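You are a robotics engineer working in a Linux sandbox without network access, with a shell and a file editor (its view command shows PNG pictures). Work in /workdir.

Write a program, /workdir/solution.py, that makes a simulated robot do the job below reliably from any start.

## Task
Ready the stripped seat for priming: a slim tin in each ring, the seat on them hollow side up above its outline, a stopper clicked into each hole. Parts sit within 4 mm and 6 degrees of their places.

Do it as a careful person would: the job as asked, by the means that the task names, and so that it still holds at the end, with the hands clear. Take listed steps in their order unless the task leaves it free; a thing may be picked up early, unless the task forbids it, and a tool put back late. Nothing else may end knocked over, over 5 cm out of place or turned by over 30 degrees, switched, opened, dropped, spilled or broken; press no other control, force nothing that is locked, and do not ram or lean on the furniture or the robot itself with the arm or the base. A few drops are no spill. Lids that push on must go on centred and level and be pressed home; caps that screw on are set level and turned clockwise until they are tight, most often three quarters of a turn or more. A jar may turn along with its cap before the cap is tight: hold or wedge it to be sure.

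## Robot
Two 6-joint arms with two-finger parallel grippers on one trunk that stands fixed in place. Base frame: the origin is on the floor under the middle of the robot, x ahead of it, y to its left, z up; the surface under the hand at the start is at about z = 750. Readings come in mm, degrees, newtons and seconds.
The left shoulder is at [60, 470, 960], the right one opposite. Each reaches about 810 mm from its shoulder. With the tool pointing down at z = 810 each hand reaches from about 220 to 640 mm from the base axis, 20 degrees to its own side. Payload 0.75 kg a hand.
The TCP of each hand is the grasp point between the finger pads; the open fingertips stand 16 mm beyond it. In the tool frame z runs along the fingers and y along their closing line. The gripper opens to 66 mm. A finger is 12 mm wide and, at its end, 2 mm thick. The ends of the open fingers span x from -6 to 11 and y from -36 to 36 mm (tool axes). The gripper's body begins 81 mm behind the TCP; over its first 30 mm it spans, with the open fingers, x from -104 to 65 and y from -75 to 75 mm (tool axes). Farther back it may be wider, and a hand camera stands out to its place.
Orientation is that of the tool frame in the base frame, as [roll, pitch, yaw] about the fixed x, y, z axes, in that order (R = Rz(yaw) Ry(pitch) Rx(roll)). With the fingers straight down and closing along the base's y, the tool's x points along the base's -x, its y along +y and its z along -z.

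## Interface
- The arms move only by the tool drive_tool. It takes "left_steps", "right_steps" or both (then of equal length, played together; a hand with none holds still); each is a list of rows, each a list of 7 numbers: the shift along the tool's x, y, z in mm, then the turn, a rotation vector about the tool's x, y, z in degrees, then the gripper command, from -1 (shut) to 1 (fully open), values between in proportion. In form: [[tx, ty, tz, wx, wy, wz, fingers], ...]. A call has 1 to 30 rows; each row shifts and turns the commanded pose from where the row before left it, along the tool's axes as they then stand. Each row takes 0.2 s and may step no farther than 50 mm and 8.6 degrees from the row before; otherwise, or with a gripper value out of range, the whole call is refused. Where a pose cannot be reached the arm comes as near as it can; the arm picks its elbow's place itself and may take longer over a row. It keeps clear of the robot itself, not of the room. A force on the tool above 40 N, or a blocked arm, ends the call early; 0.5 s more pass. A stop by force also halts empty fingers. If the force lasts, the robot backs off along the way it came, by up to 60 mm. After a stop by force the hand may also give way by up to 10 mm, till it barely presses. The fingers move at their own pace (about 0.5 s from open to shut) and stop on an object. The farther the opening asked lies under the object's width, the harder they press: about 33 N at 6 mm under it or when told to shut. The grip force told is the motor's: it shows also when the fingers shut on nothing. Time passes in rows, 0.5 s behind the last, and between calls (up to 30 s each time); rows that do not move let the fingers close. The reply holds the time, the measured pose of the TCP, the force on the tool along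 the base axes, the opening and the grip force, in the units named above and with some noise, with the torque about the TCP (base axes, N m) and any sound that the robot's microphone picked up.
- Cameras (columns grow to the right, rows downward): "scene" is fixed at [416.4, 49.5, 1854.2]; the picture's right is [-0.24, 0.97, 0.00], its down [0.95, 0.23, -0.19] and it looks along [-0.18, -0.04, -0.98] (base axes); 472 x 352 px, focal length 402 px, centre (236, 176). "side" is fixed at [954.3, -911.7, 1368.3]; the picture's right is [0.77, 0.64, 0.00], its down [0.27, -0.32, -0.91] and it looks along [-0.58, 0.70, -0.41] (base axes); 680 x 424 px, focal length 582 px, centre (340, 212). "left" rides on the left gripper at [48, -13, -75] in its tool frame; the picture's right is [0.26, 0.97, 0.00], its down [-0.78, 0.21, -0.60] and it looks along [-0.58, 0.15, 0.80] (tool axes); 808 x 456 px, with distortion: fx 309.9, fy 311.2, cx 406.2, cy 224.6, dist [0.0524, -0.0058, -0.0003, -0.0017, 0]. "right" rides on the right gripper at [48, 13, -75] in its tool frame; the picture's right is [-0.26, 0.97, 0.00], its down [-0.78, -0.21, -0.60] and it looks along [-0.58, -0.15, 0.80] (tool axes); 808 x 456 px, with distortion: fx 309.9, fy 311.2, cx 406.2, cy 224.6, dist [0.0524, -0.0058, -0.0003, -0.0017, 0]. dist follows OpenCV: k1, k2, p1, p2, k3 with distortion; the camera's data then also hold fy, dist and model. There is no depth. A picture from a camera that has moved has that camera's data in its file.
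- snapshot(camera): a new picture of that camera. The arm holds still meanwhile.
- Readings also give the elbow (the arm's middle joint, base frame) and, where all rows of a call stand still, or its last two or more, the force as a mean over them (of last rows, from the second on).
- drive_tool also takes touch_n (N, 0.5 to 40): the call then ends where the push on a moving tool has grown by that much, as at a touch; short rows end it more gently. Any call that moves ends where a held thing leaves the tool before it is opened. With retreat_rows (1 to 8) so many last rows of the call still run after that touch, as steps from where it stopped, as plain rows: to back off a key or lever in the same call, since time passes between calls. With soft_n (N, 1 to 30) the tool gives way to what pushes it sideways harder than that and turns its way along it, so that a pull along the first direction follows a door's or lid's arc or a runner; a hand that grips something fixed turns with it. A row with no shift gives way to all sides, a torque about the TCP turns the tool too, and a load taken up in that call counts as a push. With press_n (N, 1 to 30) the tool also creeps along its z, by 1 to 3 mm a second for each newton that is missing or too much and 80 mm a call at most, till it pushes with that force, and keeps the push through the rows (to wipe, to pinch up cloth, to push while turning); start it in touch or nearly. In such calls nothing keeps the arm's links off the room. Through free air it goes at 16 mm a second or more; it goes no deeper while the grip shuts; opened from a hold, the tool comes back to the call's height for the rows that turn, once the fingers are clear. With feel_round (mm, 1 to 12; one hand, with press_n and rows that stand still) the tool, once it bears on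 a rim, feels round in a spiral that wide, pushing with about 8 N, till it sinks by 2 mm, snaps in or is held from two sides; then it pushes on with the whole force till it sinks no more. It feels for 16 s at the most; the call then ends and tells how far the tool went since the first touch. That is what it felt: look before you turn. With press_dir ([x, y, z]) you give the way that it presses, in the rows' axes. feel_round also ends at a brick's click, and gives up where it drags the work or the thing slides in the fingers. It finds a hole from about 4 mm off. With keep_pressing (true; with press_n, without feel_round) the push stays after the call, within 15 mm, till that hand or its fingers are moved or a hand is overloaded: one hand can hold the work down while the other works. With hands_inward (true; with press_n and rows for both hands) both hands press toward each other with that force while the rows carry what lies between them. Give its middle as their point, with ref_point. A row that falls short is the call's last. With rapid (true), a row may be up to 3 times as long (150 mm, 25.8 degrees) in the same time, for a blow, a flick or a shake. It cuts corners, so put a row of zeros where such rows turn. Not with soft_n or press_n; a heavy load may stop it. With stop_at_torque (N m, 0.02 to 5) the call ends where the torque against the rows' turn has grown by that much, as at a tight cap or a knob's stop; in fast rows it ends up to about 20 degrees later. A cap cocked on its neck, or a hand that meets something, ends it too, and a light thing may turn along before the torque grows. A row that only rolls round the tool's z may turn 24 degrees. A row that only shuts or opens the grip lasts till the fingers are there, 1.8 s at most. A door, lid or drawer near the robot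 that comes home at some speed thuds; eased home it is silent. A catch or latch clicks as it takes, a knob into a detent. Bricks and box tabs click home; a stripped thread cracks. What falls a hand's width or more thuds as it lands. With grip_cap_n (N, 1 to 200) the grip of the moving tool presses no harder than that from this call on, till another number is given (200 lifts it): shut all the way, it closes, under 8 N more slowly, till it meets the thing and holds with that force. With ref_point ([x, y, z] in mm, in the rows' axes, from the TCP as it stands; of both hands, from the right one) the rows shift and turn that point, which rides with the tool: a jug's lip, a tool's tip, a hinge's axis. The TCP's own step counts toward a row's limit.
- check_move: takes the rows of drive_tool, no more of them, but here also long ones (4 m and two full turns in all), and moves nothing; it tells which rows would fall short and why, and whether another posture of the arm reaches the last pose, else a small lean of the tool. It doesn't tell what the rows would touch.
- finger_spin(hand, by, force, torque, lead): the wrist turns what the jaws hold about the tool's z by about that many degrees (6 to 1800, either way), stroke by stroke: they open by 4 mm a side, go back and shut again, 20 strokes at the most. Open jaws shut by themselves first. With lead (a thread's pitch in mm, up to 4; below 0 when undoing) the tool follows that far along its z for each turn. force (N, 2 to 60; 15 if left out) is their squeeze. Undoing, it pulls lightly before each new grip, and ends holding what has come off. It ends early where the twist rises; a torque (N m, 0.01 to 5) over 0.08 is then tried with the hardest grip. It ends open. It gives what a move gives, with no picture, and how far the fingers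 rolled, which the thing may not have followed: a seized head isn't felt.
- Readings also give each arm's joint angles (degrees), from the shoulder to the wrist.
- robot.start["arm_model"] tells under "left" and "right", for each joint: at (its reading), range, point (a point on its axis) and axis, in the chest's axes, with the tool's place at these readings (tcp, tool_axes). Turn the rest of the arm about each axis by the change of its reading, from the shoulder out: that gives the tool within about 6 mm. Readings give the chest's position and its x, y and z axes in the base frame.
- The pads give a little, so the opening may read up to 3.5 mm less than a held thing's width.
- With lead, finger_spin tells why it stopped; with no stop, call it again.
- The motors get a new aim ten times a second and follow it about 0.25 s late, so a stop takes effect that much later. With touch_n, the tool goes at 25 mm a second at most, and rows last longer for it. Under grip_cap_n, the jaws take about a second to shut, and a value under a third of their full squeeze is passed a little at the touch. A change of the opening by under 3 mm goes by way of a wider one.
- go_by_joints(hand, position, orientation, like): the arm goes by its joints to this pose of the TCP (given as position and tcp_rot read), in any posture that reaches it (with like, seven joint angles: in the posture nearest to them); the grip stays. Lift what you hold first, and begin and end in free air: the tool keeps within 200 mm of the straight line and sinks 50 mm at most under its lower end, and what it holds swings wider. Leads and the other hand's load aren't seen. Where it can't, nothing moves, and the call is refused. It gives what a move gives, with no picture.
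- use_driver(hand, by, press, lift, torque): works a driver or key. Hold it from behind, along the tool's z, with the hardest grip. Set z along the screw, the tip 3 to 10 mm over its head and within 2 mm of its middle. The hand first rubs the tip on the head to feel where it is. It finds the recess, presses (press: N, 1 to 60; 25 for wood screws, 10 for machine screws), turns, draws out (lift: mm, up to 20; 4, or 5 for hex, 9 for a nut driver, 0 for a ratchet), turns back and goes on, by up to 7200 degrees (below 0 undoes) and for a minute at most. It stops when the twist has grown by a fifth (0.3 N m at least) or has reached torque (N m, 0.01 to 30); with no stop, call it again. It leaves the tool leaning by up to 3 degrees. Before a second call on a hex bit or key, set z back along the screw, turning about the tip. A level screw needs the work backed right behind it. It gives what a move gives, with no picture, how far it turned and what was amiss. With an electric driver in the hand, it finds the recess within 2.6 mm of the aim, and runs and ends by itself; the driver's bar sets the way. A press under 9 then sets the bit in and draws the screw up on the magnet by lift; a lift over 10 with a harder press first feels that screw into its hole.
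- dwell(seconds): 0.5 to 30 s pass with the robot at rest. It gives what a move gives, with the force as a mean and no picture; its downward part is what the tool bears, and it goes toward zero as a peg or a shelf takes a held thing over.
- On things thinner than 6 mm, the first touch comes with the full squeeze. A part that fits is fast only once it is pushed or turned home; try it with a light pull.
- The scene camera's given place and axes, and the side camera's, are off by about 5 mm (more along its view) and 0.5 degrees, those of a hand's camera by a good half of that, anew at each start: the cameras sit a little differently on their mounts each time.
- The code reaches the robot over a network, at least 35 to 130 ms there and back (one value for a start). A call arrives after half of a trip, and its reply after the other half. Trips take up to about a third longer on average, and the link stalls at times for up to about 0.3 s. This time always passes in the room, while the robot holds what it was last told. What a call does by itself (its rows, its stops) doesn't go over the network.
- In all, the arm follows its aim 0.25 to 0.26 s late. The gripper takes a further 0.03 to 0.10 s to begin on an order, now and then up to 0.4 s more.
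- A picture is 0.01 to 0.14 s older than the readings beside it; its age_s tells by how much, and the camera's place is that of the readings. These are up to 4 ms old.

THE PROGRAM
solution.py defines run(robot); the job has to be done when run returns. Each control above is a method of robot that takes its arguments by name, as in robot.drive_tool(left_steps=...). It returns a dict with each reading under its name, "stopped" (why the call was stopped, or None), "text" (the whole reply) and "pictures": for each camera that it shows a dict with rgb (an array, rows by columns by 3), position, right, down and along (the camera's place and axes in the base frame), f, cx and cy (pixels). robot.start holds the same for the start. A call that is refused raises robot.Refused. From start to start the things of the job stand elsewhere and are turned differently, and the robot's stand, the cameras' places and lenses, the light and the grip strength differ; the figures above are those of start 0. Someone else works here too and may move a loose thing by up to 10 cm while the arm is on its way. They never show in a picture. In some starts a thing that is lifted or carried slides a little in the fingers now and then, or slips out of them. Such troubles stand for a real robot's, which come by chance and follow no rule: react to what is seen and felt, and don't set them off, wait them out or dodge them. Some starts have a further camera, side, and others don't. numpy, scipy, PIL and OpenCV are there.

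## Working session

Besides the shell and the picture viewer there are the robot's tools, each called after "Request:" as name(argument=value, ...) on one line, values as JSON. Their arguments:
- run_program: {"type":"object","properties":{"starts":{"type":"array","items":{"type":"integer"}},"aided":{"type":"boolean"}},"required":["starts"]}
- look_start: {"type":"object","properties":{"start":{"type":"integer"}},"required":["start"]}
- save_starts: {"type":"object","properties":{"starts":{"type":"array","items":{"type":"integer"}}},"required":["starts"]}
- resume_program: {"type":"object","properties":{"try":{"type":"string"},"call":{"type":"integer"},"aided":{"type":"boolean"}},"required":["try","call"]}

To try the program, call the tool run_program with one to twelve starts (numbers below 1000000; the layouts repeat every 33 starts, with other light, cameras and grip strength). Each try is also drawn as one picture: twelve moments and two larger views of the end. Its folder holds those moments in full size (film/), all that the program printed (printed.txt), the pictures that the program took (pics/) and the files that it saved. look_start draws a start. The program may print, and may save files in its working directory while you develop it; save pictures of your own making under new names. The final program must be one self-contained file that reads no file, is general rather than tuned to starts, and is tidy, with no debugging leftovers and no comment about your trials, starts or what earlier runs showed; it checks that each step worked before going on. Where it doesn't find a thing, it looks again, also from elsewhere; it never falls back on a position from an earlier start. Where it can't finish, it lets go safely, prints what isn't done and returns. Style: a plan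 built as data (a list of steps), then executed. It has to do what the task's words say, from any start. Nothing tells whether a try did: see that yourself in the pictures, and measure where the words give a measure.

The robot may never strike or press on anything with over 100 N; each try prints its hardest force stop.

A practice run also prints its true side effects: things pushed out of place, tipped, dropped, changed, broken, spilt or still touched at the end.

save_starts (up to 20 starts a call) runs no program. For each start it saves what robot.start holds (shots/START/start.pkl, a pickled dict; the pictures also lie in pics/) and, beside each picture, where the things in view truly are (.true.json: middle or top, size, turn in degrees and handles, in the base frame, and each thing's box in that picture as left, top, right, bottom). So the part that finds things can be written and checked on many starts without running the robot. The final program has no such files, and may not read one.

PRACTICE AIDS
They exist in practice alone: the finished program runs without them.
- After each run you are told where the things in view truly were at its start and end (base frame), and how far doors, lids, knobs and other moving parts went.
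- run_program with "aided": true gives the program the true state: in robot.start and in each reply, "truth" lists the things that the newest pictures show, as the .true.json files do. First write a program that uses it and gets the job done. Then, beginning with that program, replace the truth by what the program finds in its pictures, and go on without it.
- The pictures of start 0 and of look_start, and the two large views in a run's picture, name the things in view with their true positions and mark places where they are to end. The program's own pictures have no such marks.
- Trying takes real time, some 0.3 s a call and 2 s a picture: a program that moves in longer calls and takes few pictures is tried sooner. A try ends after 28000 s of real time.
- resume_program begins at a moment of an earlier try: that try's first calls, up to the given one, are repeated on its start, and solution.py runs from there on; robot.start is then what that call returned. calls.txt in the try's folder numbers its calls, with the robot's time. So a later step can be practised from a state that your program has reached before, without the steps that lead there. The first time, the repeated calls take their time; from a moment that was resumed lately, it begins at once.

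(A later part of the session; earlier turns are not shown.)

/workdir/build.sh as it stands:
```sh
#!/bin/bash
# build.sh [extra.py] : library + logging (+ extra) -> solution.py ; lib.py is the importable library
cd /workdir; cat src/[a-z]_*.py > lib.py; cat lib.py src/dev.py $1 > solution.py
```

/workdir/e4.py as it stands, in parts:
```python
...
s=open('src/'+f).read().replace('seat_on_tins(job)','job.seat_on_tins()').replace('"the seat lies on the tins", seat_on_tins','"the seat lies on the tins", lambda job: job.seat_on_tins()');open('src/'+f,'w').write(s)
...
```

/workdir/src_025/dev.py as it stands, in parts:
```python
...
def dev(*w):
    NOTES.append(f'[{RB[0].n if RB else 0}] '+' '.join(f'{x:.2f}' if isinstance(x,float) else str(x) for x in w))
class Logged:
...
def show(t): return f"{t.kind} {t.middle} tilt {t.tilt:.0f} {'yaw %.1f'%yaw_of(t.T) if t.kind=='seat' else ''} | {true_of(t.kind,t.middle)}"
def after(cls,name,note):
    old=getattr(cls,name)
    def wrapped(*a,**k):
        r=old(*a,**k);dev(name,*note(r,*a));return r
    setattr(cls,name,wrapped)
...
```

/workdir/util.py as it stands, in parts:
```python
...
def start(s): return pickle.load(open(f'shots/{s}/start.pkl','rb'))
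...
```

```bash
cd /workdir; cat src/a_geometry.py src/d_arm.py
```

```text
import collections
import contextlib
import copy
import itertools
import re

import cv2
import numpy as np
from scipy.linalg import block_diag
from scipy.spatial.distance import cdist
from scipy.spatial.transform import Rotation

# ---------------------------------------------------------------- geometry
# Poses are 4 x 4 matrices in millimetres. Places are kept in the board's frame:
# origin in the middle of its top face, z up, y from the outline's nose to its rear.

X, Y, Z = np.eye(3)


class Trouble(Exception):
    """A step did not work out."""


MISHAPS = (Trouble, ValueError, cv2.error)      # a picture that makes no sense may upset the arithmetic


def expect(condition, otherwise):
    if not condition:
        raise Trouble(otherwise)


def unit(v):
    v = np.asarray(v, float)
    return v / np.maximum(np.linalg.norm(v, axis=-1, keepdims=True), 1e-12)


def norm(v):
    return float(np.linalg.norm(v))


def cross(a, b):
    return np.array([a[1] * b[2] - a[2] * b[1], a[2] * b[0] - a[0] * b[2], a[0] * b[1] - a[1] * b[0]])


def turn(rotvec):
    return cv2.Rodrigues(np.asarray(rotvec, float))[0]


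def about(axis, degrees):
    return turn(np.asarray(axis) * np.radians(degrees))


def rotvec(R):
    skew = np.array([R[2, 1] - R[1, 2], R[0, 2] - R[2, 0], R[1, 0] - R[0, 1]]) / 2
    sin, cos = norm(skew), (np.trace(R) - 1) / 2
    if cos < -0.9:
        return Rotation.from_matrix(R).as_rotvec()
    return skew * np.arctan2(sin, cos) / sin if sin > 1e-9 else skew


def angle(a, b):
    return float(np.degrees(np.arccos(np.clip(unit(a) @ unit(b), -1, 1))))


def pose(p=(0, 0, 0), R=None):
    T = np.eye(4)
    T[:3, 3] = p
    if R is not None:
        T[:3, :3] = R
    return T


def inv(T):
    return pose(-T[:3, :3].T @ T[:3, 3], T[:3, :3].T)


def apply(T, points):
    return np.asarray(points, float) @ T[:3, :3].T + T[:3, 3]


def shifted(T, d):
    return pose(T[:3, 3] + d, T[:3, :3])


def nudged(T, d):
    """T shifted by d[:3] and turned about its own origin by d[3:] (radians), in the outer axes."""
    return pose(T[:3, 3] + d[:3], turn(d[3:6]) @ T[:3, :3])


def gap(A, B):
    """The nudge that takes B to A."""
    return np.concatenate([A[:3, 3] - B[:3, 3], rotvec(A[:3, :3] @ B[:3, :3].T)])


def between(A, B, stride=30.0, twist=7.0):
    """Poses on the straight way from A to B, without A, at most so many millimetres and degrees apart."""
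    d = gap(B, A)
    count = int(max(1, np.ceil(norm(d[:3]) / stride), np.ceil(np.degrees(norm(d[3:])) / twist)))
    return [nudged(A, d * k / count) for k in range(1, count + 1)]


def along(p, axis):
    """A pose at p whose z is the given axis."""
    z = unit(axis)
    x = unit(cross(Y if abs(z[1]) < 0.9 else X, z))
    return pose(p, np.column_stack([x, cross(z, x), z]))


def spread(mm, degrees):
    """Covariance of a nudge."""
    return np.diag(np.r_[np.broadcast_to(mm, 3), np.radians(np.broadcast_to(degrees, 3))] ** 2)


def tool_down(yaw=0.0, lean=0.0):
    """Fingers down, then leaning toward the heading yaw; the camera is on the side they lean away from."""
    return about(Z, yaw) @ about(Y, -lean) @ np.diag([-1.0, 1.0, -1.0])


# ---------------------------------------------------------------- the arms

def angle_about(axis, u, v):
    u, v = u - axis * (axis @ u), v - axis * (axis @ v)
    return np.arctan2(axis @ cross(u, v), u @ v)


class Chain:
    """An arm's kinematics as its motors tell them, in the robot's base frame. Angles are radians."""

    def __init__(self, model, chest):
        live = [j for j, (low, high) in enumerate(model["range"]) if high > low]
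        self.live = live
        self.at = np.radians(model["at"])[live]
        self.low, self.high = np.radians(model["range"])[live].T
        self.axes = unit(np.array(model["axis"])[live] @ chest[:3, :3].T)
        self.points = apply(chest, np.array(model["point"])[live])
        u, _, vt = np.linalg.svd(np.array(model["tool_axes"]).T)
        self.tool = chest @ pose(model["tcp"], u @ vt)

    def forward(self, q):
        """The tool's pose, and each joint's axis and point."""
        T, axes, points = np.eye(4), [], []
        for axis, point, change in zip(self.axes, self.points, q - self.at):
            axes.append(T[:3, :3] @ axis)
            points.append(apply(T, point))
            R = turn(axis * change)
            T = T @ pose(point - R @ point, R)
        return T @ self.tool, np.array(axes), np.array(points)

    def inverse(self, T):
        """Joint angles with the elbow up and the wrist bent down; None if T is too far away."""
        a, p = self.axes, self.points
        wrist = apply(T @ inv(self.tool), p[4])
        d = np.zeros(6)
        d[0] = angle_about(a[0], p[4] - p[0], wrist - p[0])
        reach = turn(-a[0] * d[0]) @ (wrist - p[1])
        upper, fore = p[2] - p[1], p[4] - p[2]
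        cos = (reach @ reach - upper @ upper - fore @ fore) / (2 * norm(upper) * norm(fore))
        if abs(cos) > 1:
            return None
        d[2] = np.arccos(cos) - angle_about(a[2], upper, fore)
        d[1] = angle_about(a[1], upper + turn(a[2] * d[2]) @ fore, reach)
        rest = (turn(a[0] * d[0]) @ turn(a[1] * d[1]) @ turn(a[2] * d[2])).T @ T[:3, :3] @ self.tool[:3, :3].T
        bend = angle_about(a[4], a[3], a[5])
        wanted = np.radians(angle(a[3], rest @ a[5]))
        d[4] = min((wanted - bend, -wanted - bend), key=lambda change: -(self.at[4] + change))
        d[3] = angle_about(a[3], turn(a[4] * d[4]) @ a[5], rest @ a[5])
        d[5] = angle_about(a[5], a[4], (turn(a[3] * d[3]) @ turn(a[4] * d[4])).T @ rest @ a[4])
        return (self.at + d + np.pi) % (2 * np.pi) - np.pi


class Arm:
    """One arm with its camera. It learns from the board where its tool truly is, and moves in the board's frame."""

    SLACK = spread(0.7, 0.2)
    FRICTION = np.radians([0.17, 0.95, 0.35, 0.22, 0.3, 0.22])
    STILL = np.radians([0.025, 0.03, 0.04, 0.1, 0.08, 0.15])
    STIFFNESS = np.array([300.0, 310.0, 370.0, 100.0, 100.0, 100.0]) * 1000     # N mm for each radian
    SAG = np.array([0.0, 13.0, 8.0, 0.0, 3.0, 0.0])      # each joint gives as if under so many newtons at the tool

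    def __init__(self, body, name):
        self.body, self.name = body, name
        self.side = 1 if name == "left" else -1
        start = body.readings
        self.chain = Chain(start["arm_model"][name], pose(start["chest position"], np.array(start["chest axes"]).T))
        self.aim, self.grip = self.read, 1.0
        self.adrift = True     # the commanded pose is not known exactly
        self.middle, self.friction, self.push = np.zeros(6), self.FRICTION.copy(), np.zeros(6)
        self.lens = Picture(start["pictures"][name])
        self.mount, self.mount_known = inv(self.read) @ self.lens.T, False
        self.lens.hidden = self.lens.silhouette(finger_bodies(66), 4, inv(self.mount))
        self.parked = self.chain.inverse(pose([310, 640 * self.side, 1050], tool_down(25 * self.side)))
        self.base = np.eye(4)
        self.errors = np.zeros(18)    # nudge of the base, offsets of the joints, nudge of the tool
        self.doubt = np.diag(np.r_[11, 11, 6, np.radians([0.3, 0.3, 0.8, 0.7, 0.7, 0.7, 3, 2, 3]),
                                   0.6, 0.4, 0.5, np.radians([0.15] * 3)] ** 2)
        self.local, self.local_at = np.zeros(6), np.eye(4)
        self.held = None     # the tin or stopper in the hand, in the tool's frame

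    def reading(self, what):
        return np.array(self.body.readings[f"{self.name}_{what}"], float)

    @property
    def read(self):
        turned = Rotation.from_euler("xyz", self.reading("tcp_rot"), degrees=True)
        return pose(self.reading("position"), turned.as_matrix())

    @property
    def opening(self):
        return float(self.reading("width"))

    @property
    def q(self):
        told, exact = np.radians(self.reading("joint angles"))[self.chain.live], self.chain.inverse(self.read)
        return told if exact is None or abs(exact - told).max() > 0.02 else exact

    def modelled(self, q, errors):
        T = self.chain.forward(q + errors[6:12])[0]
        return nudged(np.eye(4), errors[:6]) @ self.base @ T @ nudged(np.eye(4), errors[12:])

    def nearby(self, T):
        """The part of the last measured error that still holds at the pose T."""
        away = gap(T, self.local_at)
        return self.local * np.exp(-(norm(away[:3]) / 150) ** 2 - (norm(away[3:]) / 0.5) ** 2)

    def place(self, q):
        """Where the tool is in the board's frame when the joints read q."""
        T = self.modelled(q, self.errors)
        return nudged(T, self.nearby(T))

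    @property
    def tool(self):
        return self.place(self.q)

    def joints(self, T):
        """The joint readings that put the tool at T, or None if it is too far away."""
        if norm(apply(T, [0, 0, -200]) - apply(self.base, self.chain.points[1])) > 640:
            return None
        T = nudged(T, -self.nearby(T)) @ inv(nudged(np.eye(4), self.errors[12:]))
        q = self.chain.inverse(inv(nudged(np.eye(4), self.errors[:6]) @ self.base) @ T)
        return None if q is None else q - self.errors[6:12]

    def strain(self, q):
        """How awkward a posture is: 0 for an easy one, infinite for one that must not be used."""
        if q is None:
            return np.inf
        low, easy_low = np.array([[-120, -85, 23, -125, 14, -165], [-100, -70, 48, -80, 32, -130]])
        high, easy_high = np.array([[120, 65, 165, 125, 118, 165], [100, 54, 150, 80, 105, 130]])
        q = np.degrees(q)
        over = np.maximum((easy_low - q) / (easy_low - low), (q - easy_high) / (high - easy_high))
        return np.inf if over.max() > 1 else float((np.maximum(over, 0) ** 2).sum())

    def heading(self, point):
        way = np.asarray(point) - apply(self.base, self.chain.points[1])
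        return float(np.degrees(np.arctan2(way[1], way[0])))

    # -- seeing

    def snap(self):
        picture = self.body.snap(self.name)
        picture.T = self.tool @ self.mount
        picture.hidden = picture.silhouette(finger_bodies(self.opening), 4, inv(self.mount))
        return picture

    def find_mount(self, picture):
        """Finds how the camera sits on the hand, from a picture of the open fingers."""
        edges = finger_edges(self.opening)
        fit = Fit([(picture, lambda eye: edges, lambda x: inv(nudged(self.mount, x)), 0 * picture.hidden)],
                  spread([2.5, 2.5, 3.5], 0.25), 0.7)
        if fit.share[0] > 0.7:
            self.mount, self.mount_known = nudged(self.mount, fit.x), True

    def allow_for_shift(self, mm):
        """The board lies loose, and may have been pushed so far."""
        self.doubt[:6, :6] += spread([mm, mm, 0], [0, 0, mm / 8])

    def locate(self, picture, covers=(), seat=None, unsure=None):
        """Places a new picture by the board in it, and learns the arm's errors from that.

        A seat, whose pose has the covariance unsure, is fitted along. Returns the fit, or None if it failed.
        """
        q = self.q
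        self.allow_for_shift(0.3)
        guess = self.modelled(q, self.errors)
        steps = 0.01 * np.sqrt(np.diag(self.doubt))
        slope = np.column_stack([gap(self.modelled(q, self.errors + d), guess) / h for d, h in zip(np.diag(steps), steps)])
        prior = slope @ self.doubt @ slope.T + self.SLACK
        hidden = picture.hidden | picture.silhouette(covers, 6)

        def seen(x):
            return inv(nudged(guess, x) @ self.mount)

        if seat is None:
            fit = Fit([(picture, lambda eye: BOARD, seen, hidden)], prior)
        else:
            fit = Fit([(picture, lambda eye: BOARD, seen, hidden | picture.silhouette([seat.hull()], 8)),
                       (picture, seat_edges, lambda x: seen(x) @ nudged(seat.T, x[6:]), hidden)], block_diag(prior, unsure))
        x, cov = fit.x[:6], fit.cov[:6, :6]
        if fit.found[-1] < 30 or fit.share[-1] < 0.4 or x @ np.linalg.solve(prior, x) > 60:
            return None
        gain = self.doubt @ slope.T @ np.linalg.inv(prior)
        self.errors = self.errors + gain @ x
        self.doubt = self.doubt - gain @ (prior - cov) @ gain.T
        self.local_at = nudged(guess, x)
        self.local = gap(self.local_at, self.modelled(q, self.errors))
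        picture.T = self.tool @ self.mount
        return fit

    # -- moving

    def rejoin(self):
        """Sets the commanded pose outright: from mere steps it is not known at the start, after a stop or after falling short."""
        T = self.chain.forward(self.parked + self.bend(self.parked, np.zeros(3)))[0]
        self.body.call("go_by_joints", hand=self.name, position=T[:3, 3].tolist(), like=self.reading("joint angles").tolist(),
                       orientation=Rotation.from_matrix(T[:3, :3]).as_euler("xyz", degrees=True).tolist())
        self.aim, self.middle, self.push, self.adrift = T, np.zeros(6), self.bend(self.parked, np.zeros(3)), False

    def bend(self, q, force):
        """How far the soft joints must be aimed beyond q for the tool to stay there and push with this force."""
        T, axes, points = self.chain.forward(q)
        levers = np.cross(axes, T[:3, 3] - points)
        return (levers @ force + levers[:, 2] * self.SAG) / self.STIFFNESS

    def lead(self, most):
        """How far the joints are aimed ahead against their friction, up to so many times what that takes."""
        aimed = self.chain.inverse(self.aim)
        ahead = 0 if aimed is None else aimed - self.q - self.push - self.middle
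        return self.middle + np.clip(ahead, -most * self.friction, most * self.friction)

    def aims(self, path, force):
        """Commanded poses for a path of joint readings, each joint aimed ahead by what its friction takes."""
        q, way, aims, lead, before = self.q, np.zeros(6), [], self.lead(1.5), self.push
        for k, goal in enumerate(path):
            moves = abs(goal - q) > self.STILL
            way, q = np.where(moves, np.sign(goal - q), way), np.where(moves, goal, q)
            lead = np.where(way == 0, lead, self.middle + way * self.friction)
            self.push = before + (self.bend(q, force) - before) * (k + 1) / len(path)
            aims.append(self.chain.forward(q + lead + self.push)[0])
        return aims, q, way

    def rows(self, poses):
        steps = [inv(a) @ b for a, b in zip(poses, poses[1:])]
        return [np.r_[step[:3, 3], np.degrees(rotvec(step[:3, :3])), self.grip].tolist() for step in steps]

    def learn(self, goal, way):
        surprise = np.clip(goal - self.q, -0.015, 0.015) * abs(way)
        surprise[[3, 5]] *= min(1.0, 2 * np.sin(goal[4]) ** 2)
        friction = np.clip(self.friction + 0.15 * way * surprise, 0.5 * self.FRICTION, 1.8 * self.FRICTION)
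        self.middle = np.clip(self.middle + 0.55 * surprise - way * (friction - self.friction), -0.04, 0.04)
        self.friction = friction

    def sweep(self, q0, q1, stride=34.0, twist=7.0):
        """A path that takes the joints evenly from q0 to q1."""
        poses = [self.chain.forward(q0 + (q1 - q0) * t)[0] for t in np.linspace(0, 1, 7)]
        steps = [gap(b, a) for a, b in zip(poses, poses[1:])]
        count = int(np.ceil(6 * max(max(norm(d[:3]) / stride, np.degrees(norm(d[3:])) / twist) for d in steps) + 1e-6))
        return [q0 + (q1 - q0) * k / count for k in range(1, count + 1)]

    def path(self, poses):
        path = [self.joints(T) for T in poses]
        if any(q is None or q[2] < np.radians(17) for q in path):
            raise Trouble(f"the {self.name} arm does not reach that far")
        return path

    def line(self, *goals, stride=20.0, twist=6.0, **options):
        """Moves the tool straight through the goals."""
        poses = [self.tool]
        for goal in goals:
            poses += between(poses[-1], goal, stride, twist)
        return self.body.follow({self: self.path(poses[1:])}, **options)

    def miss(self, T, point=(0, 0, 0)):
        return norm(apply(self.tool, point) - apply(T, point))

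    def settle(self, T, within, point=(0, 0, 0)):
        """Corrects the tool until a point that rides with it is where the pose T wants it."""
        for _ in range(3):
            if self.miss(T, point) > within:
                self.body.follow({self: self.path([T])})
        return self.miss(T, point)

    def open_to(self, opening, **options):
        self.body.open_to([self], opening, **options)


class Body:
    """The link to the robot, with its newest readings."""

    def __init__(self, robot):
        self.robot, self.readings = robot, dict(robot.start)
        self.cameras = list(robot.start["pictures"])
        self.arms = self.moving = [Arm(self, "left"), Arm(self, "right")]
        self.sounds = []     # each snap or pop, with the places of the hands that moved

    def call(self, control, **arguments):
        try:
            reply = getattr(self.robot, control)(**arguments)
        except self.robot.Refused as refusal:
            raise Trouble(str(refusal)) from None
        self.readings.update(reply)
        for sound in re.findall("snap|pop", str(reply.get("heard"))):
            self.sounds.append((sound, [arm.tool[:3, 3] for arm in self.moving]))
        return reply

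    def snap(self, camera):
        return Picture(self.call("snapshot", camera=camera)["pictures"][camera])

    def drive(self, aims, rest=0, **options):
        """Leads each arm's commanded pose through its aims. Returns why the robot stopped early, or None."""
        self.moving, poses = list(aims), [[arm.aim for arm in aims]]
        for goals in zip(*aims.values()):
            count = max(len(between(start, goal, 48.0, 8.4)) for start, goal in zip(poses[-1], goals))
            poses += [[nudged(start, gap(goal, start) * k / count) for start, goal in zip(poses[-1], goals)]
                      for k in range(1, count + 1)]
        poses += poses[-1:] * rest
        for first in range(0, len(poses) - 1, 30):
            ways = dict(zip(aims, zip(*poses[first:first + 31])))
            reply = self.call("drive_tool", **{f"{arm.name}_steps": arm.rows(way) for arm, way in ways.items()}, **options)
            for arm, way in ways.items():
                arm.aim = arm.read if reply["stopped"] else way[-1]
                arm.adrift |= bool(reply["stopped"]) or f"{arm.name} hand out of reach" in reply["text"]
            if reply["stopped"]:
                return reply["stopped"]
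        return None

    def follow(self, paths, force=(0, 0, 0), free=True, **options):
        """Leads arms along paths of equal length. Moves in free air teach the joints' friction."""
        plans = {arm: arm.aims(path, np.asarray(force, float)) for arm, path in paths.items()}
        stopped = self.drive({arm: plan[0] for arm, plan in plans.items()}, **options)
        if free and not stopped:
            for arm, plan in plans.items():
                arm.learn(*plan[1:])
        return stopped

    def relax(self, arms):
        """Aims the arms at where they are, so that they stop pressing."""
        aims = {}
        for arm in arms:
            lead, arm.push = arm.lead(0.6), arm.bend(arm.q, np.zeros(3))
            aims[arm] = [arm.chain.forward(arm.q + lead + arm.push)[0]]
        self.drive(aims)

    def open_to(self, arms, opening, **options):
        for arm in arms:
            arm.grip = float(np.clip(opening / 33 - 1, -1, 1))
        return self.drive({arm: [] for arm in arms}, 2, **options)
```

```bash
cd /workdir; cat > inj3.py <<'EOF'
def _rng(s,k): return np.random.default_rng(int(abs(s.start['left_position'][0])*10+abs(s.start['right_position'][1])*1000)+k)
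def _stack():
    fr=sys._getframe(1);st=[]
    while fr:st.append(fr.f_code.co_name);fr=fr.f_back
    return st
_drive=Logged.__getattr__
def _get(s,name):
    f=_drive(s,name)
    if name!='drive_tool':return f
    def g(**kw):
        st=_stack();done=s.__dict__.setdefault('done',set());which=int(_rng(s,0).integers(3))
        for a in s.job.arms:
            rows=kw.get(a.name+'_steps',[])
            if (a.held and 'travel' in st and len(rows)>4 and 'let_go' not in st and not done and a.held.kind=='stopper' and 'click_a_stopper' in st
                    and len(s.job.clicked)>=which and len(rows)<30):
                done.add(1);k=len(rows)-int(_rng(s,1).integers(1,3))
                rows=[list(r) for r in rows[:k+1]]
                for r in rows[k:]:r[6]=-0.2
                dev('INJECT drop',a.held.kind,k,'of',len(kw[a.name+'_steps']));f(**{a.name+'_steps':rows})
                r=dict(f(**{a.name+'_steps':[[0,0,0,0,0,0,-1]]*3}));r['stopped']='injected';return r
        return f(**kw)
    return g
Logged.__getattr__=_get
after(_Job,'pick_out',lambda r,j,t:(r,show(t)))
EOF
./build.sh inj3.py; rm -rf src_026; cp -r src src_026
```

```text
(no output)
```

Request:
run_program(starts=[4,19,20,23,26,28,30,31,33,35,36,40], aided=true)

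```text
start 4: the program ran to its end; ended at 1647 s after 688 calls; force stops 0; side effects: none; picture: runs/026_start4/film.png
truly, at the start (base frame, mm): stripped seat middle [522.0, 227.0, 767.0], turned -90.0 degrees; slim tin middle [453.0, -42.0, 805.0], turned -94.0 degrees; slim tin middle [524.0, -385.0, 805.0], turned -152.0 degrees; masking stopper middle [416.0, -143.0, 772.0], turned 72.0 degrees; masking stopper middle [415.0, -233.0, 772.0], turned -23.0 degrees; masking stopper middle [488.0, -148.0, 772.0], turned -123.0 degrees; spraying board middle [522.0, -30.0, 759.0], turned -90.0 degrees; wire brush middle [672.0, -195.0, 770.0], turned -90.0 degrees; sanding block middle [695.0, 0.0, 765.0], turned -86.0 degrees
truly, at the end (base frame, mm): stripped seat middle [464.0, 50.0, 767.0], turned -135.0 degrees; slim tin middle [522.0, -58.0, 805.0], turned -95.0 degrees; slim tin middle [524.0, -193.0, 805.0], turned -137.0 degrees; masking stopper middle [549.0, 53.0, 775.0], turned 87.0 degrees; masking stopper middle [439.0, 125.0, 769.0], turned 61.0 degrees; masking stopper middle [467.0, 135.0, 775.0], turned -63.0 degrees
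truly, parts that move: cordless drill gear slider slides from 0 (shut) to 14 (open) mm: 0 at the start, 0 to 0 on the way, 0 at the end; cordless drill reversing slider slides from 0 (shut) to 6 (open) mm: 0 at the start, 0 to 0 on the way, 0 at the end; cordless drill trigger slides from 0 (shut) to 9 (open) mm: -0 at the start, -0 to -0 on the way, -0 at the end; cordless drill wire brush turns from 0 (shut) to 360 (open) degrees: 0 at the start, 0 to 0 on the way, 0 at the end
Not yet so that a stopper is clicked into the near rear hole: the right arm was stopped on its way.
Not yet so that no stopper is in the way: no hand can get at a stopper that is in the way.
Not yet so that no stopper is in the way: no hand can get at a stopper that is in the way.
Not yet so that no stopper is in the way: no hand can get at a stopper that is in the way.
Not yet so that no stopper is in the way: no hand can get at a stopper that is in the way.
Not yet so that no stopper is in the way: no hand can get at a stopper that is in the way.
Not yet so that no stopper is in the way: no hand can get at a stopper that is in the way.
Not yet so that no stopper is in the way: no hand can get at a stopper that is in the way.
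Not yet so that no stopper is in the way: no hand can get at a stopper that is in the way.
Not yet so that no stopper is in the way: no hand can get at a stopper that is in the way.
Not yet so that no stopper is in the way: no hand can get at a stopper that is in the way.
Not yet so that no stopper is in the way: no hand can get at a stopper that is in the way.
Not yet so that no stopper is in the way: no hand can get at a stopper that is in the way.
Not done: no stopper is in the way; the seat lies within reach of both hands; the seat lies on the tins; the seat lies above its outline; a stopper is clicked into the nose hole; the seat still lies above its outline.

start 19: the program ran to its end; ended at 832 s after 418 calls; force stops 0; side effects: none; picture: runs/026_start19/film.png
truly, at the start (base frame, mm): stripped seat middle [398.0, 232.0, 767.0], turned 82.0 degrees; slim tin middle [412.0, -204.0, 805.0], turned 157.0 degrees; slim tin middle [360.0, -72.0, 805.0], turned 148.0 degrees; masking stopper middle [389.0, -447.0, 763.0], turned -177.0 degrees; masking stopper middle [462.0, -20.0, 772.0], turned 1.0 degrees; masking stopper middle [354.0, -418.0, 763.0], turned 82.0 degrees; spraying board middle [422.0, 20.0, 759.0], turned -90.0 degrees; wire brush middle [572.0, -145.0, 770.0], turned -90.0 degrees; sanding block middle [595.0, 50.0, 765.0], turned -86.0 degrees; flat screwdriver middle [625.0, -150.0, 765.0], turned 92.0 degrees; cotton rag middle [626.0, 217.0, 756.0], its own corners [[670.0, 257.0, 753.0], [721.0, 157.0, 753.0], [568.0, 119.0, 753.0], [535.0, 283.0, 753.0]], 94% lying open; rusty bolt middle [595.0, 350.0, 764.0], turned -90.0 degrees; rusty nut middle [575.0, 385.0, 752.0], turned -90.0 degrees; cordless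 drill wire brush middle [730.0, -163.0, 952.0], turned to 0.0 degrees (shut 0.0, open 360.0); cordless drill gear slider middle [730.0, -8.0, 988.0], slid to 0.0 (shut 0.0, open 14.0); cordless drill trigger middle [730.0, -23.0, 904.0], slid to -0.0 (shut 0.0, open 9.0)
truly, at the end (base frame, mm): stripped seat middle [421.0, -66.0, 859.0], turned -90.0 degrees; slim tin middle [423.0, -143.0, 805.0], turned 157.0 degrees; slim tin middle [423.0, -7.0, 805.0], turned 133.0 degrees; masking stopper middle [363.0, -4.0, 867.0], turned -125.0 degrees; masking stopper middle [479.0, -3.0, 867.0], turned 91.0 degrees; masking stopper middle [422.0, -187.0, 867.0], turned 46.0 degrees; steel parts dish middle [625.0, -518.0, 771.0], turned -90.0 degrees
truly, parts that move: cordless drill wire brush turns from 0 (shut) to 360 (open) degrees: 0 at the start, 0 to 0 on the way, 0 at the end; cordless drill gear slider slides from 0 (shut) to 14 (open) mm: 0 at the start, 0 to 0 on the way, 0 at the end; cordless drill trigger slides from 0 (shut) to 9 (open) mm: -0 at the start, -0 to -0 on the way, -0 at the end; cordless drill reversing slider slides from 0 (shut) to 6 (open) mm: 0 at the start, 0 to 0 on the way, 0 at the end
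Not yet so that the seat lies on the tins: the seat was stopped or lost on its way.
Not yet so that a stopper is clicked into the near rear hole: the right arm was stopped on its way.
Done: the seat is ready for priming.

start 20: the program ran to its end; ended at 858 s after 525 calls; force stops 0; side effects: none; picture: runs/026_start20/film.png
truly, at the start (base frame, mm): stripped seat middle [477.0, 256.0, 767.0], turned 101.0 degrees; slim tin middle [443.0, -120.0, 805.0], turned -35.0 degrees; slim tin middle [515.0, -308.0, 805.0], turned 167.0 degrees; masking stopper middle [442.0, -386.0, 772.0], turned -23.0 degrees; masking stopper middle [524.0, -66.0, 772.0], turned -167.0 degrees; masking stopper middle [466.0, -487.0, 763.0], turned 28.0 degrees; spraying board middle [522.0, -30.0, 759.0], turned -90.0 degrees
truly, at the end (base frame, mm): stripped seat middle [520.0, -117.0, 859.0], turned -90.0 degrees; slim tin middle [523.0, -58.0, 805.0], turned -30.0 degrees; slim tin middle [523.0, -193.0, 805.0], turned -178.0 degrees; masking stopper middle [521.0, -238.0, 867.0], turned 7.0 degrees; masking stopper middle [577.0, -54.0, 867.0], turned -145.0 degrees; masking stopper middle [461.0, -55.0, 867.0], turned -136.0 degrees
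truly, parts that move: cordless drill gear slider slides from 0 (shut) to 14 (open) mm: 0 at the start, 0 to 0 on the way, 0 at the end; cordless drill reversing slider slides from 0 (shut) to 6 (open) mm: 0 at the start, 0 to 0 on the way, 0 at the end; cordless drill trigger slides from 0 (shut) to 9 (open) mm: -0 at the start, -0 to -0 on the way, -0 at the end; cordless drill wire brush turns from 0 (shut) to 360 (open) degrees: 0 at the start, 0 to 0 on the way, 0 at the end
Not yet so that a stopper is clicked into the near rear hole: the stopper is not where it was.
Not yet so that a stopper is clicked into the near rear hole: the right arm was stopped on its way.
Done: the seat is ready for priming.

start 23: the program ran to its end; ended at 1073 s after 563 calls; force stops 0; side effects: none; picture: runs/026_start23/film.png
truly, at the start (base frame, mm): stripped seat middle [447.0, 394.0, 767.0], turned -87.0 degrees; slim tin middle [497.0, -179.0, 805.0], turned 31.0 degrees; slim tin middle [520.0, -420.0, 796.0], turned 115.0 degrees; masking stopper middle [363.0, -374.0, 763.0], turned 112.0 degrees; masking stopper middle [581.0, -166.0, 772.0], turned 93.0 degrees; masking stopper middle [370.0, -261.0, 772.0], turned -65.0 degrees; spraying board middle [472.0, 70.0, 759.0], turned -90.0 degrees; wire brush middle [622.0, -95.0, 770.0], turned -90.0 degrees; hub cap middle [675.0, -300.0, 782.0], turned -70.0 degrees; flat screwdriver middle [675.0, -100.0, 765.0], turned 92.0 degrees; tricycle wheel middle [675.0, -300.0, 765.0], turned -70.0 degrees; cordless drill wire brush middle [780.0, -113.0, 952.0], turned to 0.0 degrees (shut 0.0, open 360.0); sanding block middle [645.0, 100.0, 765.0], turned -86.0 degrees
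truly, at the end (base frame, mm): stripped seat middle [472.0, -13.0, 859.0], turned -90.0 degrees; slim tin middle [473.0, -94.0, 805.0], turned 46.0 degrees; slim tin middle [473.0, 43.0, 805.0], turned -170.0 degrees; masking stopper middle [472.0, -135.0, 867.0], turned 129.0 degrees; masking stopper middle [531.0, 49.0, 867.0], turned 31.0 degrees; masking stopper middle [415.0, 49.0, 867.0], turned -8.0 degrees
truly, parts that move: cordless drill wire brush turns from 0 (shut) to 360 (open) degrees: 0 at the start, 0 to 0 on the way, 0 at the end; cordless drill gear slider slides from 0 (shut) to 14 (open) mm: 0 at the start, 0 to 0 on the way, 0 at the end; cordless drill trigger slides from 0 (shut) to 9 (open) mm: -0 at the start, -0 to -0 on the way, -0 at the end; cordless drill reversing slider slides from 0 (shut) to 6 (open) mm: 0 at the start, 0 to 0 on the way, 0 at the end
Not yet so that no stopper is in the way: no hand can get at a stopper that is in the way.
Not yet so that no stopper is in the way: no hand can get at a stopper that is in the way.
Not yet so that a stopper is clicked into the near rear hole: the right arm was stopped on its way.
Not yet so that a stopper is clicked into the nose hole: a stopper is not where it was.
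Done: the seat is ready for priming.

start 26: the program ran to its end; ended at 875 s after 495 calls; force stops 0; side effects: none; picture: runs/026_start26/film.png
truly, at the start (base frame, mm): stripped seat middle [522.0, 327.0, 767.0], turned -90.0 degrees; slim tin middle [511.0, -242.0, 805.0], turned -52.0 degrees; slim tin middle [532.0, -345.0, 805.0], turned -132.0 degrees; masking stopper middle [425.0, -8.0, 772.0], turned 47.0 degrees; masking stopper middle [433.0, -237.0, 772.0], turned 96.0 degrees; masking stopper middle [509.0, -99.0, 772.0], turned 140.0 degrees; spraying board middle [522.0, 70.0, 759.0], turned -90.0 degrees; sanding block middle [695.0, 100.0, 765.0], turned -86.0 degrees; wire brush middle [672.0, -95.0, 770.0], turned -90.0 degrees
truly, at the end (base frame, mm): stripped seat middle [522.0, -15.0, 859.0], turned -91.0 degrees; slim tin middle [523.0, -94.0, 805.0], turned -37.0 degrees; slim tin middle [523.0, 42.0, 805.0], turned -132.0 degrees; masking stopper middle [581.0, 47.0, 867.0], turned 46.0 degrees; masking stopper middle [465.0, 48.0, 867.0], turned 168.0 degrees; masking stopper middle [521.0, -137.0, 867.0], turned 164.0 degrees
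truly, parts that move: cordless drill gear slider slides from 0 (shut) to 14 (open) mm: 0 at the start, 0 to 0 on the way, 0 at the end; cordless drill reversing slider slides from 0 (shut) to 6 (open) mm: 0 at the start, 0 to 0 on the way, 0 at the end; cordless drill trigger slides from 0 (shut) to 9 (open) mm: -0 at the start, -0 to -0 on the way, -0 at the end; cordless drill wire brush turns from 0 (shut) to 360 (open) degrees: 0 at the start, 0 to 0 on the way, 0 at the end
Not yet so that a stopper is clicked into the far rear hole: the right arm was stopped on its way.
Done: the seat is ready for priming.

start 28: the program ran to its end; ended at 808 s after 459 calls; force stops 0; side effects: none; picture: runs/026_start28/film.png
truly, at the start (base frame, mm): stripped seat middle [472.0, 378.0, 767.0], turned -90.0 degrees; slim tin middle [427.0, -374.0, 796.0], turned -132.0 degrees; slim tin middle [464.0, -180.0, 805.0], turned 48.0 degrees; masking stopper middle [376.0, 24.0, 772.0], turned -99.0 degrees; masking stopper middle [402.0, -126.0, 772.0], turned -178.0 degrees; masking stopper middle [464.0, -299.0, 772.0], turned -32.0 degrees; spraying board middle [472.0, 120.0, 759.0], turned -90.0 degrees; sanding block middle [645.0, 150.0, 765.0], turned -86.0 degrees; cotton rag middle [676.0, 317.0, 756.0], its own corners [[720.0, 357.0, 753.0], [771.0, 257.0, 753.0], [618.0, 219.0, 753.0], [585.0, 383.0, 753.0]], 94% lying open; cordless drill gear slider middle [780.0, 92.0, 988.0], slid to 0.0 (shut 0.0, open 14.0)
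truly, at the end (base frame, mm): stripped seat middle [471.0, 35.0, 859.0], turned -90.0 degrees; slim tin middle [472.0, -43.0, 805.0], turned -85.0 degrees; slim tin middle [474.0, 93.0, 805.0], turned 17.0 degrees; masking stopper middle [413.0, 97.0, 867.0], turned -43.0 degrees; masking stopper middle [529.0, 97.0, 867.0], turned 164.0 degrees; masking stopper middle [470.0, -87.0, 867.0], turned -42.0 degrees
truly, parts that move: cordless drill gear slider slides from 0 (shut) to 14 (open) mm: 0 at the start, 0 to 0 on the way, 0 at the end; cordless drill reversing slider slides from 0 (shut) to 6 (open) mm: 0 at the start, 0 to 0 on the way, 0 at the end; cordless drill trigger slides from 0 (shut) to 9 (open) mm: -0 at the start, -0 to -0 on the way, -0 at the end; cordless drill wire brush turns from 0 (shut) to 360 (open) degrees: 0 at the start, 0 to 0 on the way, 0 at the end
Not yet so that a tin stands in each ring: the tin is not where it was.
Not yet so that a stopper is clicked into the far rear hole: the right arm was stopped on its way.
Done: the seat is ready for priming.

start 30: the program ran to its end; ended at 1243 s after 620 calls; force stops 0; side effects: none; picture: runs/026_start30/film.png
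truly, at the start (base frame, mm): stripped seat middle [341.0, 394.0, 767.0], turned -101.0 degrees; slim tin middle [405.0, -432.0, 796.0], turned -33.0 degrees; slim tin middle [271.0, -31.0, 805.0], turned 4.0 degrees; masking stopper middle [253.0, -323.0, 763.0], turned 93.0 degrees; masking stopper middle [445.0, -9.0, 772.0], turned -89.0 degrees; masking stopper middle [291.0, -116.0, 772.0], turned -31.0 degrees; spraying board middle [372.0, 70.0, 759.0], turned -90.0 degrees; wire brush middle [522.0, -95.0, 770.0], turned -90.0 degrees; sanding block middle [545.0, 100.0, 765.0], turned -86.0 degrees; cordless drill gear slider middle [680.0, 42.0, 988.0], slid to 0.0 (shut 0.0, open 14.0); flat screwdriver middle [575.0, -100.0, 765.0], turned 92.0 degrees; rusty bolt middle [545.0, 400.0, 764.0], turned -90.0 degrees; cotton rag middle [576.0, 267.0, 756.0], its own corners [[620.0, 307.0, 753.0], [671.0, 207.0, 753.0], [518.0, 169.0, 753.0], [485.0, 333.0, 753.0]], 94% lying open; cordless drill wire brush middle [680.0, -113.0, 952.0], turned to 0.0 degrees (shut 0.0, open 360.0); cordless drill trigger middle [680.0, 27.0, 904.0], slid to -0.0 (shut 0.0, open 9.0); cordless drill middle [680.0, 32.0, 896.0], turned -90.0 degrees
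truly, at the end (base frame, mm): stripped seat middle [374.0, -14.0, 859.0], turned -90.0 degrees; slim tin middle [373.0, -93.0, 805.0], turned 11.0 degrees; slim tin middle [372.0, 45.0, 805.0], turned 19.0 degrees; masking stopper middle [373.0, -135.0, 867.0], turned -10.0 degrees; masking stopper middle [432.0, 48.0, 867.0], turned -90.0 degrees; masking stopper middle [316.0, 49.0, 867.0], turned -105.0 degrees; rusty nut middle [525.0, 435.0, 752.0], turned -90.0 degrees; steel parts dish middle [575.0, -468.0, 771.0], turned -90.0 degrees; rusty washer middle [560.0, 438.0, 751.0], turned -90.0 degrees; rusty bolt middle [545.0, 400.0, 764.0], turned -90.0 degrees
truly, parts that move: cordless drill gear slider slides from 0 (shut) to 14 (open) mm: 0 at the start, 0 to 0 on the way, 0 at the end; cordless drill wire brush turns from 0 (shut) to 360 (open) degrees: 0 at the start, 0 to 0 on the way, 0 at the end; cordless drill trigger slides from 0 (shut) to 9 (open) mm: -0 at the start, -0 to -0 on the way, -0 at the end; cordless drill reversing slider slides from 0 (shut) to 6 (open) mm: 0 at the start, 0 to 0 on the way, 0 at the end
Not yet so that a tin stands in each ring: the tin is not where it was.
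Not yet so that the seat lies on the tins: the seat was stopped or lost on its way.
Not yet so that a stopper is clicked into the near rear hole: the right arm was stopped on its way.
Not yet so that a stopper is clicked into the nose hole: a stopper is not where it was.
Not yet so that a stopper is clicked into the nose hole: a stopper is not where it was.
Not yet so that the seat bars the way to no stopper: the seat was stopped or lost on its way.
Done: the seat is ready for priming.

start 31: the program ran to its end; ended at 802 s after 444 calls; force stops 0; side effects: none; picture: runs/026_start31/film.png
truly, at the start (base frame, mm): stripped seat middle [455.0, 385.0, 767.0], turned -95.0 degrees; slim tin middle [537.0, 38.0, 805.0], turned 167.0 degrees; slim tin middle [530.0, -108.0, 805.0], turned -131.0 degrees; masking stopper middle [463.0, -267.0, 772.0], turned -4.0 degrees; masking stopper middle [520.0, -219.0, 772.0], turned 7.0 degrees; masking stopper middle [376.0, -21.0, 772.0], turned -86.0 degrees; spraying board middle [472.0, 120.0, 759.0], turned -90.0 degrees; sanding block middle [645.0, 150.0, 765.0], turned -86.0 degrees; wire brush middle [622.0, -45.0, 770.0], turned -90.0 degrees; cotton rag middle [676.0, 317.0, 756.0], its own corners [[720.0, 357.0, 753.0], [771.0, 257.0, 753.0], [618.0, 219.0, 753.0], [585.0, 383.0, 753.0]], 94% lying open; cordless drill gear slider middle [780.0, 92.0, 988.0], slid to 0.0 (shut 0.0, open 14.0); hub cap middle [675.0, -250.0, 782.0], turned -70.0 degrees; flat screwdriver middle [675.0, -50.0, 765.0], turned 92.0 degrees; cordless drill middle [780.0, 82.0, 896.0], turned -90.0 degrees; cordless drill reversing slider middle [783.0, 101.0, 908.0], slid to 0.0 (shut 0.0, open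 6.0)
truly, at the end (base frame, mm): stripped seat middle [472.0, 36.0, 859.0], turned -90.0 degrees; slim tin middle [472.0, 95.0, 805.0], turned -113.0 degrees; slim tin middle [472.0, -42.0, 805.0], turned -125.0 degrees; masking stopper middle [414.0, 99.0, 867.0], turned 59.0 degrees; masking stopper middle [472.0, -85.0, 867.0], turned 25.0 degrees; masking stopper middle [530.0, 99.0, 867.0], turned -131.0 degrees
truly, parts that move: cordless drill gear slider slides from 0 (shut) to 14 (open) mm: 0 at the start, 0 to 0 on the way, 0 at the end; cordless drill reversing slider slides from 0 (shut) to 6 (open) mm: 0 at the start, 0 to 0 on the way, 0 at the end; cordless drill trigger slides from 0 (shut) to 9 (open) mm: -0 at the start, -0 to -0 on the way, -0 at the end; cordless drill wire brush turns from 0 (shut) to 360 (open) degrees: 0 at the start, 0 to 0 on the way, 0 at the end
Not yet so that a tin stands in each ring: the left arm was stopped on its way.
Not yet so that a tin stands in each ring: a tin is not where it was.
Not yet so that a stopper is clicked into the near rear hole: the right arm was stopped on its way.
Done: the seat is ready for priming.

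start 33: the program ran to its end; ended at 708 s after 380 calls; force stops 0; side effects: none; picture: runs/026_start33/film.png
truly, at the start (base frame, mm): stripped seat middle [372.0, 378.0, 767.0], turned -90.0 degrees; slim tin middle [458.0, -18.0, 805.0], turned 84.0 degrees; slim tin middle [281.0, -109.0, 805.0], turned -52.0 degrees; masking stopper middle [295.0, -353.0, 763.0], turned -82.0 degrees; masking stopper middle [327.0, -367.0, 763.0], turned 31.0 degrees; masking stopper middle [395.0, -113.0, 772.0], turned 161.0 degrees; wire brush middle [522.0, -45.0, 770.0], turned -90.0 degrees; hub cap middle [575.0, -250.0, 782.0], turned -70.0 degrees; flat screwdriver middle [575.0, -50.0, 765.0], turned 92.0 degrees; tricycle wheel middle [575.0, -250.0, 765.0], turned -70.0 degrees; cordless drill wire brush middle [680.0, -63.0, 952.0], turned to 0.0 degrees (shut 0.0, open 360.0); spraying board middle [372.0, 120.0, 759.0], turned -90.0 degrees; lid middle [710.0, -235.0, 869.0], turned -85.0 degrees; gloss paint tin middle [710.0, -235.0, 808.0], turned -85.0 degrees; cordless drill trigger middle [680.0, 77.0, 904.0], slid to -0.0 (shut 0.0, open 9.0); steel parts dish middle [575.0, -418.0, 771.0], turned -90.0 degrees
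truly, at the end (base frame, mm): stripped seat middle [371.0, 33.0, 859.0], turned -89.0 degrees; slim tin middle [374.0, 94.0, 805.0], turned 99.0 degrees; slim tin middle [372.0, -42.0, 805.0], turned -53.0 degrees; masking stopper middle [372.0, -88.0, 867.0], turned -66.0 degrees; masking stopper middle [313.0, 95.0, 867.0], turned 16.0 degrees; masking stopper middle [429.0, 96.0, 867.0], turned 147.0 degrees; rusty nut middle [525.0, 485.0, 752.0], turned -90.0 degrees; rusty bolt middle [545.0, 450.0, 764.0], turned -90.0 degrees; rusty washer middle [560.0, 488.0, 751.0], turned -90.0 degrees; steel parts dish middle [575.0, -418.0, 771.0], turned -90.0 degrees
truly, parts that move: cordless drill wire brush turns from 0 (shut) to 360 (open) degrees: 0 at the start, 0 to 0 on the way, 0 at the end; cordless drill trigger slides from 0 (shut) to 9 (open) mm: -0 at the start, -0 to -0 on the way, -0 at the end; cordless drill gear slider slides from 0 (shut) to 14 (open) mm: 0 at the start, 0 to 0 on the way, 0 at the end; cordless drill reversing slider slides from 0 (shut) to 6 (open) mm: 0 at the start, 0 to 0 on the way, 0 at the end
Not yet so that a stopper is clicked into the far rear hole: the right arm was stopped on its way.
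Not yet so that a stopper is clicked into the far rear hole: a stopper is not where it was.
Done: the seat is ready for priming.

start 35: the program ran to its end; ended at 844 s after 441 calls; force stops 0; side effects: none; picture: runs/026_start35/film.png
truly, at the start (base frame, mm): stripped seat middle [422.0, 278.0, 767.0], turned -90.0 degrees; slim tin middle [338.0, 15.0, 805.0], turned 46.0 degrees; slim tin middle [464.0, -427.0, 800.0], turned 30.0 degrees; masking stopper middle [302.0, -245.0, 763.0], turned -43.0 degrees; masking stopper middle [446.0, -72.0, 772.0], turned 53.0 degrees; masking stopper middle [473.0, -151.0, 772.0], turned -167.0 degrees; spraying board middle [422.0, 20.0, 759.0], turned -90.0 degrees; wire brush middle [572.0, -145.0, 770.0], turned -90.0 degrees; sanding block middle [595.0, 50.0, 765.0], turned -86.0 degrees; flat screwdriver middle [625.0, -150.0, 765.0], turned 92.0 degrees; cotton rag middle [626.0, 217.0, 756.0], its own corners [[670.0, 257.0, 753.0], [721.0, 157.0, 753.0], [568.0, 119.0, 753.0], [535.0, 283.0, 753.0]], 94% lying open; cordless drill wire brush middle [730.0, -163.0, 952.0], turned to 0.0 degrees (shut 0.0, open 360.0); cordless drill gear slider middle [730.0, -8.0, 988.0], slid to 0.0 (shut 0.0, open 14.0); cordless drill middle [730.0, -18.0, 896.0], turned -90.0 degrees; cordless drill reversing slider middle [733.0, 1.0, 908.0], slid to 0.0 (shut 0.0, open 6.0); hub cap middle [625.0, -350.0, 782.0], turned -70.0 degrees
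truly, at the end (base frame, mm): stripped seat middle [422.0, -64.0, 859.0], turned -90.0 degrees; slim tin middle [422.0, -6.0, 805.0], turned 32.0 degrees; slim tin middle [423.0, -143.0, 805.0], turned 124.0 degrees; masking stopper middle [423.0, -186.0, 867.0], turned -84.0 degrees; masking stopper middle [364.0, -2.0, 867.0], turned -75.0 degrees; masking stopper middle [480.0, -1.0, 867.0], turned -134.0 degrees; steel parts dish middle [625.0, -518.0, 771.0], turned -90.0 degrees
truly, parts that move: cordless drill wire brush turns from 0 (shut) to 360 (open) degrees: 0 at the start, 0 to 0 on the way, 0 at the end; cordless drill gear slider slides from 0 (shut) to 14 (open) mm: 0 at the start, 0 to 0 on the way, 0 at the end; cordless drill reversing slider slides from 0 (shut) to 6 (open) mm: 0 at the start, 0 to 0 on the way, 0 at the end; cordless drill trigger slides from 0 (shut) to 9 (open) mm: -0 at the start, -0 to -0 on the way, -0 at the end
Not yet so that a tin stands in each ring: the tin is not where it was.
Not yet so that a stopper is clicked into the near rear hole: the right arm was stopped on its way.
Done: the seat is ready for priming.

start 36: the program ran to its end; ended at 716 s after 383 calls; force stops 0; side effects: none; picture: runs/026_start36/film.png
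truly, at the start (base frame, mm): stripped seat middle [422.0, 328.0, 767.0], turned -90.0 degrees; slim tin middle [468.0, -134.0, 805.0], turned -117.0 degrees; slim tin middle [416.0, -329.0, 805.0], turned -136.0 degrees; masking stopper middle [347.0, -382.0, 763.0], turned 57.0 degrees; masking stopper middle [304.0, -64.0, 763.0], turned -131.0 degrees; masking stopper middle [483.0, -197.0, 772.0], turned 118.0 degrees; spraying board middle [422.0, 70.0, 759.0], turned -90.0 degrees; sanding block middle [595.0, 100.0, 765.0], turned -86.0 degrees; wire brush middle [572.0, -95.0, 770.0], turned -90.0 degrees; cotton rag middle [626.0, 267.0, 756.0], its own corners [[670.0, 307.0, 753.0], [721.0, 207.0, 753.0], [568.0, 169.0, 753.0], [535.0, 333.0, 753.0]], 94% lying open; cordless drill middle [730.0, 32.0, 896.0], turned -90.0 degrees; flat screwdriver middle [625.0, -100.0, 765.0], turned 92.0 degrees; cordless drill reversing slider middle [733.0, 51.0, 908.0], slid to 0.0 (shut 0.0, open 6.0); cordless drill trigger middle [730.0, 27.0, 904.0], slid to -0.0 (shut 0.0, open 9.0); hub cap middle [625.0, -300.0, 782.0], turned -70.0 degrees; cordless drill wire brush middle [730.0, -113.0, 952.0], turned to 0.0 degrees (shut 0.0, open 360.0)
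truly, at the end (base frame, mm): stripped seat middle [421.0, -14.0, 859.0], turned -90.0 degrees; slim tin middle [423.0, 44.0, 805.0], turned -102.0 degrees; slim tin middle [423.0, -93.0, 805.0], turned -121.0 degrees; masking stopper middle [422.0, -136.0, 867.0], turned 61.0 degrees; masking stopper middle [479.0, 49.0, 867.0], turned -148.0 degrees; masking stopper middle [363.0, 48.0, 867.0], turned 58.0 degrees; rusty nut middle [575.0, 435.0, 752.0], turned -90.0 degrees
truly, parts that move: cordless drill reversing slider slides from 0 (shut) to 6 (open) mm: 0 at the start, 0 to 0 on the way, 0 at the end; cordless drill trigger slides from 0 (shut) to 9 (open) mm: -0 at the start, -0 to -0 on the way, -0 at the end; cordless drill wire brush turns from 0 (shut) to 360 (open) degrees: 0 at the start, 0 to 0 on the way, 0 at the end; cordless drill gear slider slides from 0 (shut) to 14 (open) mm: 0 at the start, 0 to 0 on the way, 0 at the end
Not yet so that a stopper is clicked into the far rear hole: the right arm was stopped on its way.
Done: the seat is ready for priming.

start 40: the program ran to its end; ended at 800 s after 460 calls; force stops 0; side effects: none; picture: runs/026_start40/film.png
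truly, at the start (base frame, mm): stripped seat middle [472.0, 378.0, 767.0], turned -90.0 degrees; slim tin middle [479.0, -167.0, 805.0], turned -111.0 degrees; slim tin middle [526.0, -331.0, 800.0], turned 121.0 degrees; masking stopper middle [581.0, -137.0, 772.0], turned 84.0 degrees; masking stopper middle [389.0, 123.0, 772.0], turned 96.0 degrees; masking stopper middle [434.0, -370.0, 763.0], turned -101.0 degrees; rusty bolt middle [645.0, 450.0, 764.0], turned -90.0 degrees; rusty nut middle [625.0, 485.0, 752.0], turned -90.0 degrees; cotton rag middle [676.0, 317.0, 756.0], its own corners [[720.0, 357.0, 753.0], [771.0, 257.0, 753.0], [618.0, 219.0, 753.0], [585.0, 383.0, 753.0]], 94% lying open; rusty washer middle [660.0, 488.0, 751.0], turned -90.0 degrees; spraying board middle [472.0, 120.0, 759.0], turned -90.0 degrees; sanding block middle [645.0, 150.0, 765.0], turned -86.0 degrees; cordless drill gear slider middle [780.0, 92.0, 988.0], slid to 0.0 (shut 0.0, open 14.0); cordless drill reversing slider middle [783.0, 101.0, 908.0], slid to 0.0 (shut 0.0, open 6.0); cordless drill middle [780.0, 82.0, 896.0], turned -90.0 degrees; cordless drill trigger middle [780.0, 77.0, 904.0], slid to -0.0 (shut 0.0, open 9.0)
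truly, at the end (base frame, mm): stripped seat middle [471.0, 34.0, 859.0], turned -91.0 degrees; slim tin middle [472.0, 93.0, 805.0], turned -142.0 degrees; slim tin middle [471.0, -42.0, 805.0], turned 78.0 degrees; masking stopper middle [530.0, 95.0, 867.0], turned 106.0 degrees; masking stopper middle [414.0, 97.0, 867.0], turned 85.0 degrees; masking stopper middle [469.0, -88.0, 867.0], turned -48.0 degrees
truly, parts that move: cordless drill gear slider slides from 0 (shut) to 14 (open) mm: 0 at the start, 0 to 0 on the way, 0 at the end; cordless drill reversing slider slides from 0 (shut) to 6 (open) mm: 0 at the start, 0 to 0 on the way, 0 at the end; cordless drill trigger slides from 0 (shut) to 9 (open) mm: -0 at the start, -0 to -0 on the way, -0 at the end; cordless drill wire brush turns from 0 (shut) to 360 (open) degrees: 0 at the start, 0 to 0 on the way, 0 at the end
Not yet so that a stopper is clicked into the far rear hole: the right arm was stopped on its way.
Not yet so that a stopper is clicked into the near rear hole: the stopper is not where it was.
Not yet so that a stopper is clicked into the nose hole: the stopper cannot be pushed in as it is held.
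Done: the seat is ready for priming.
```

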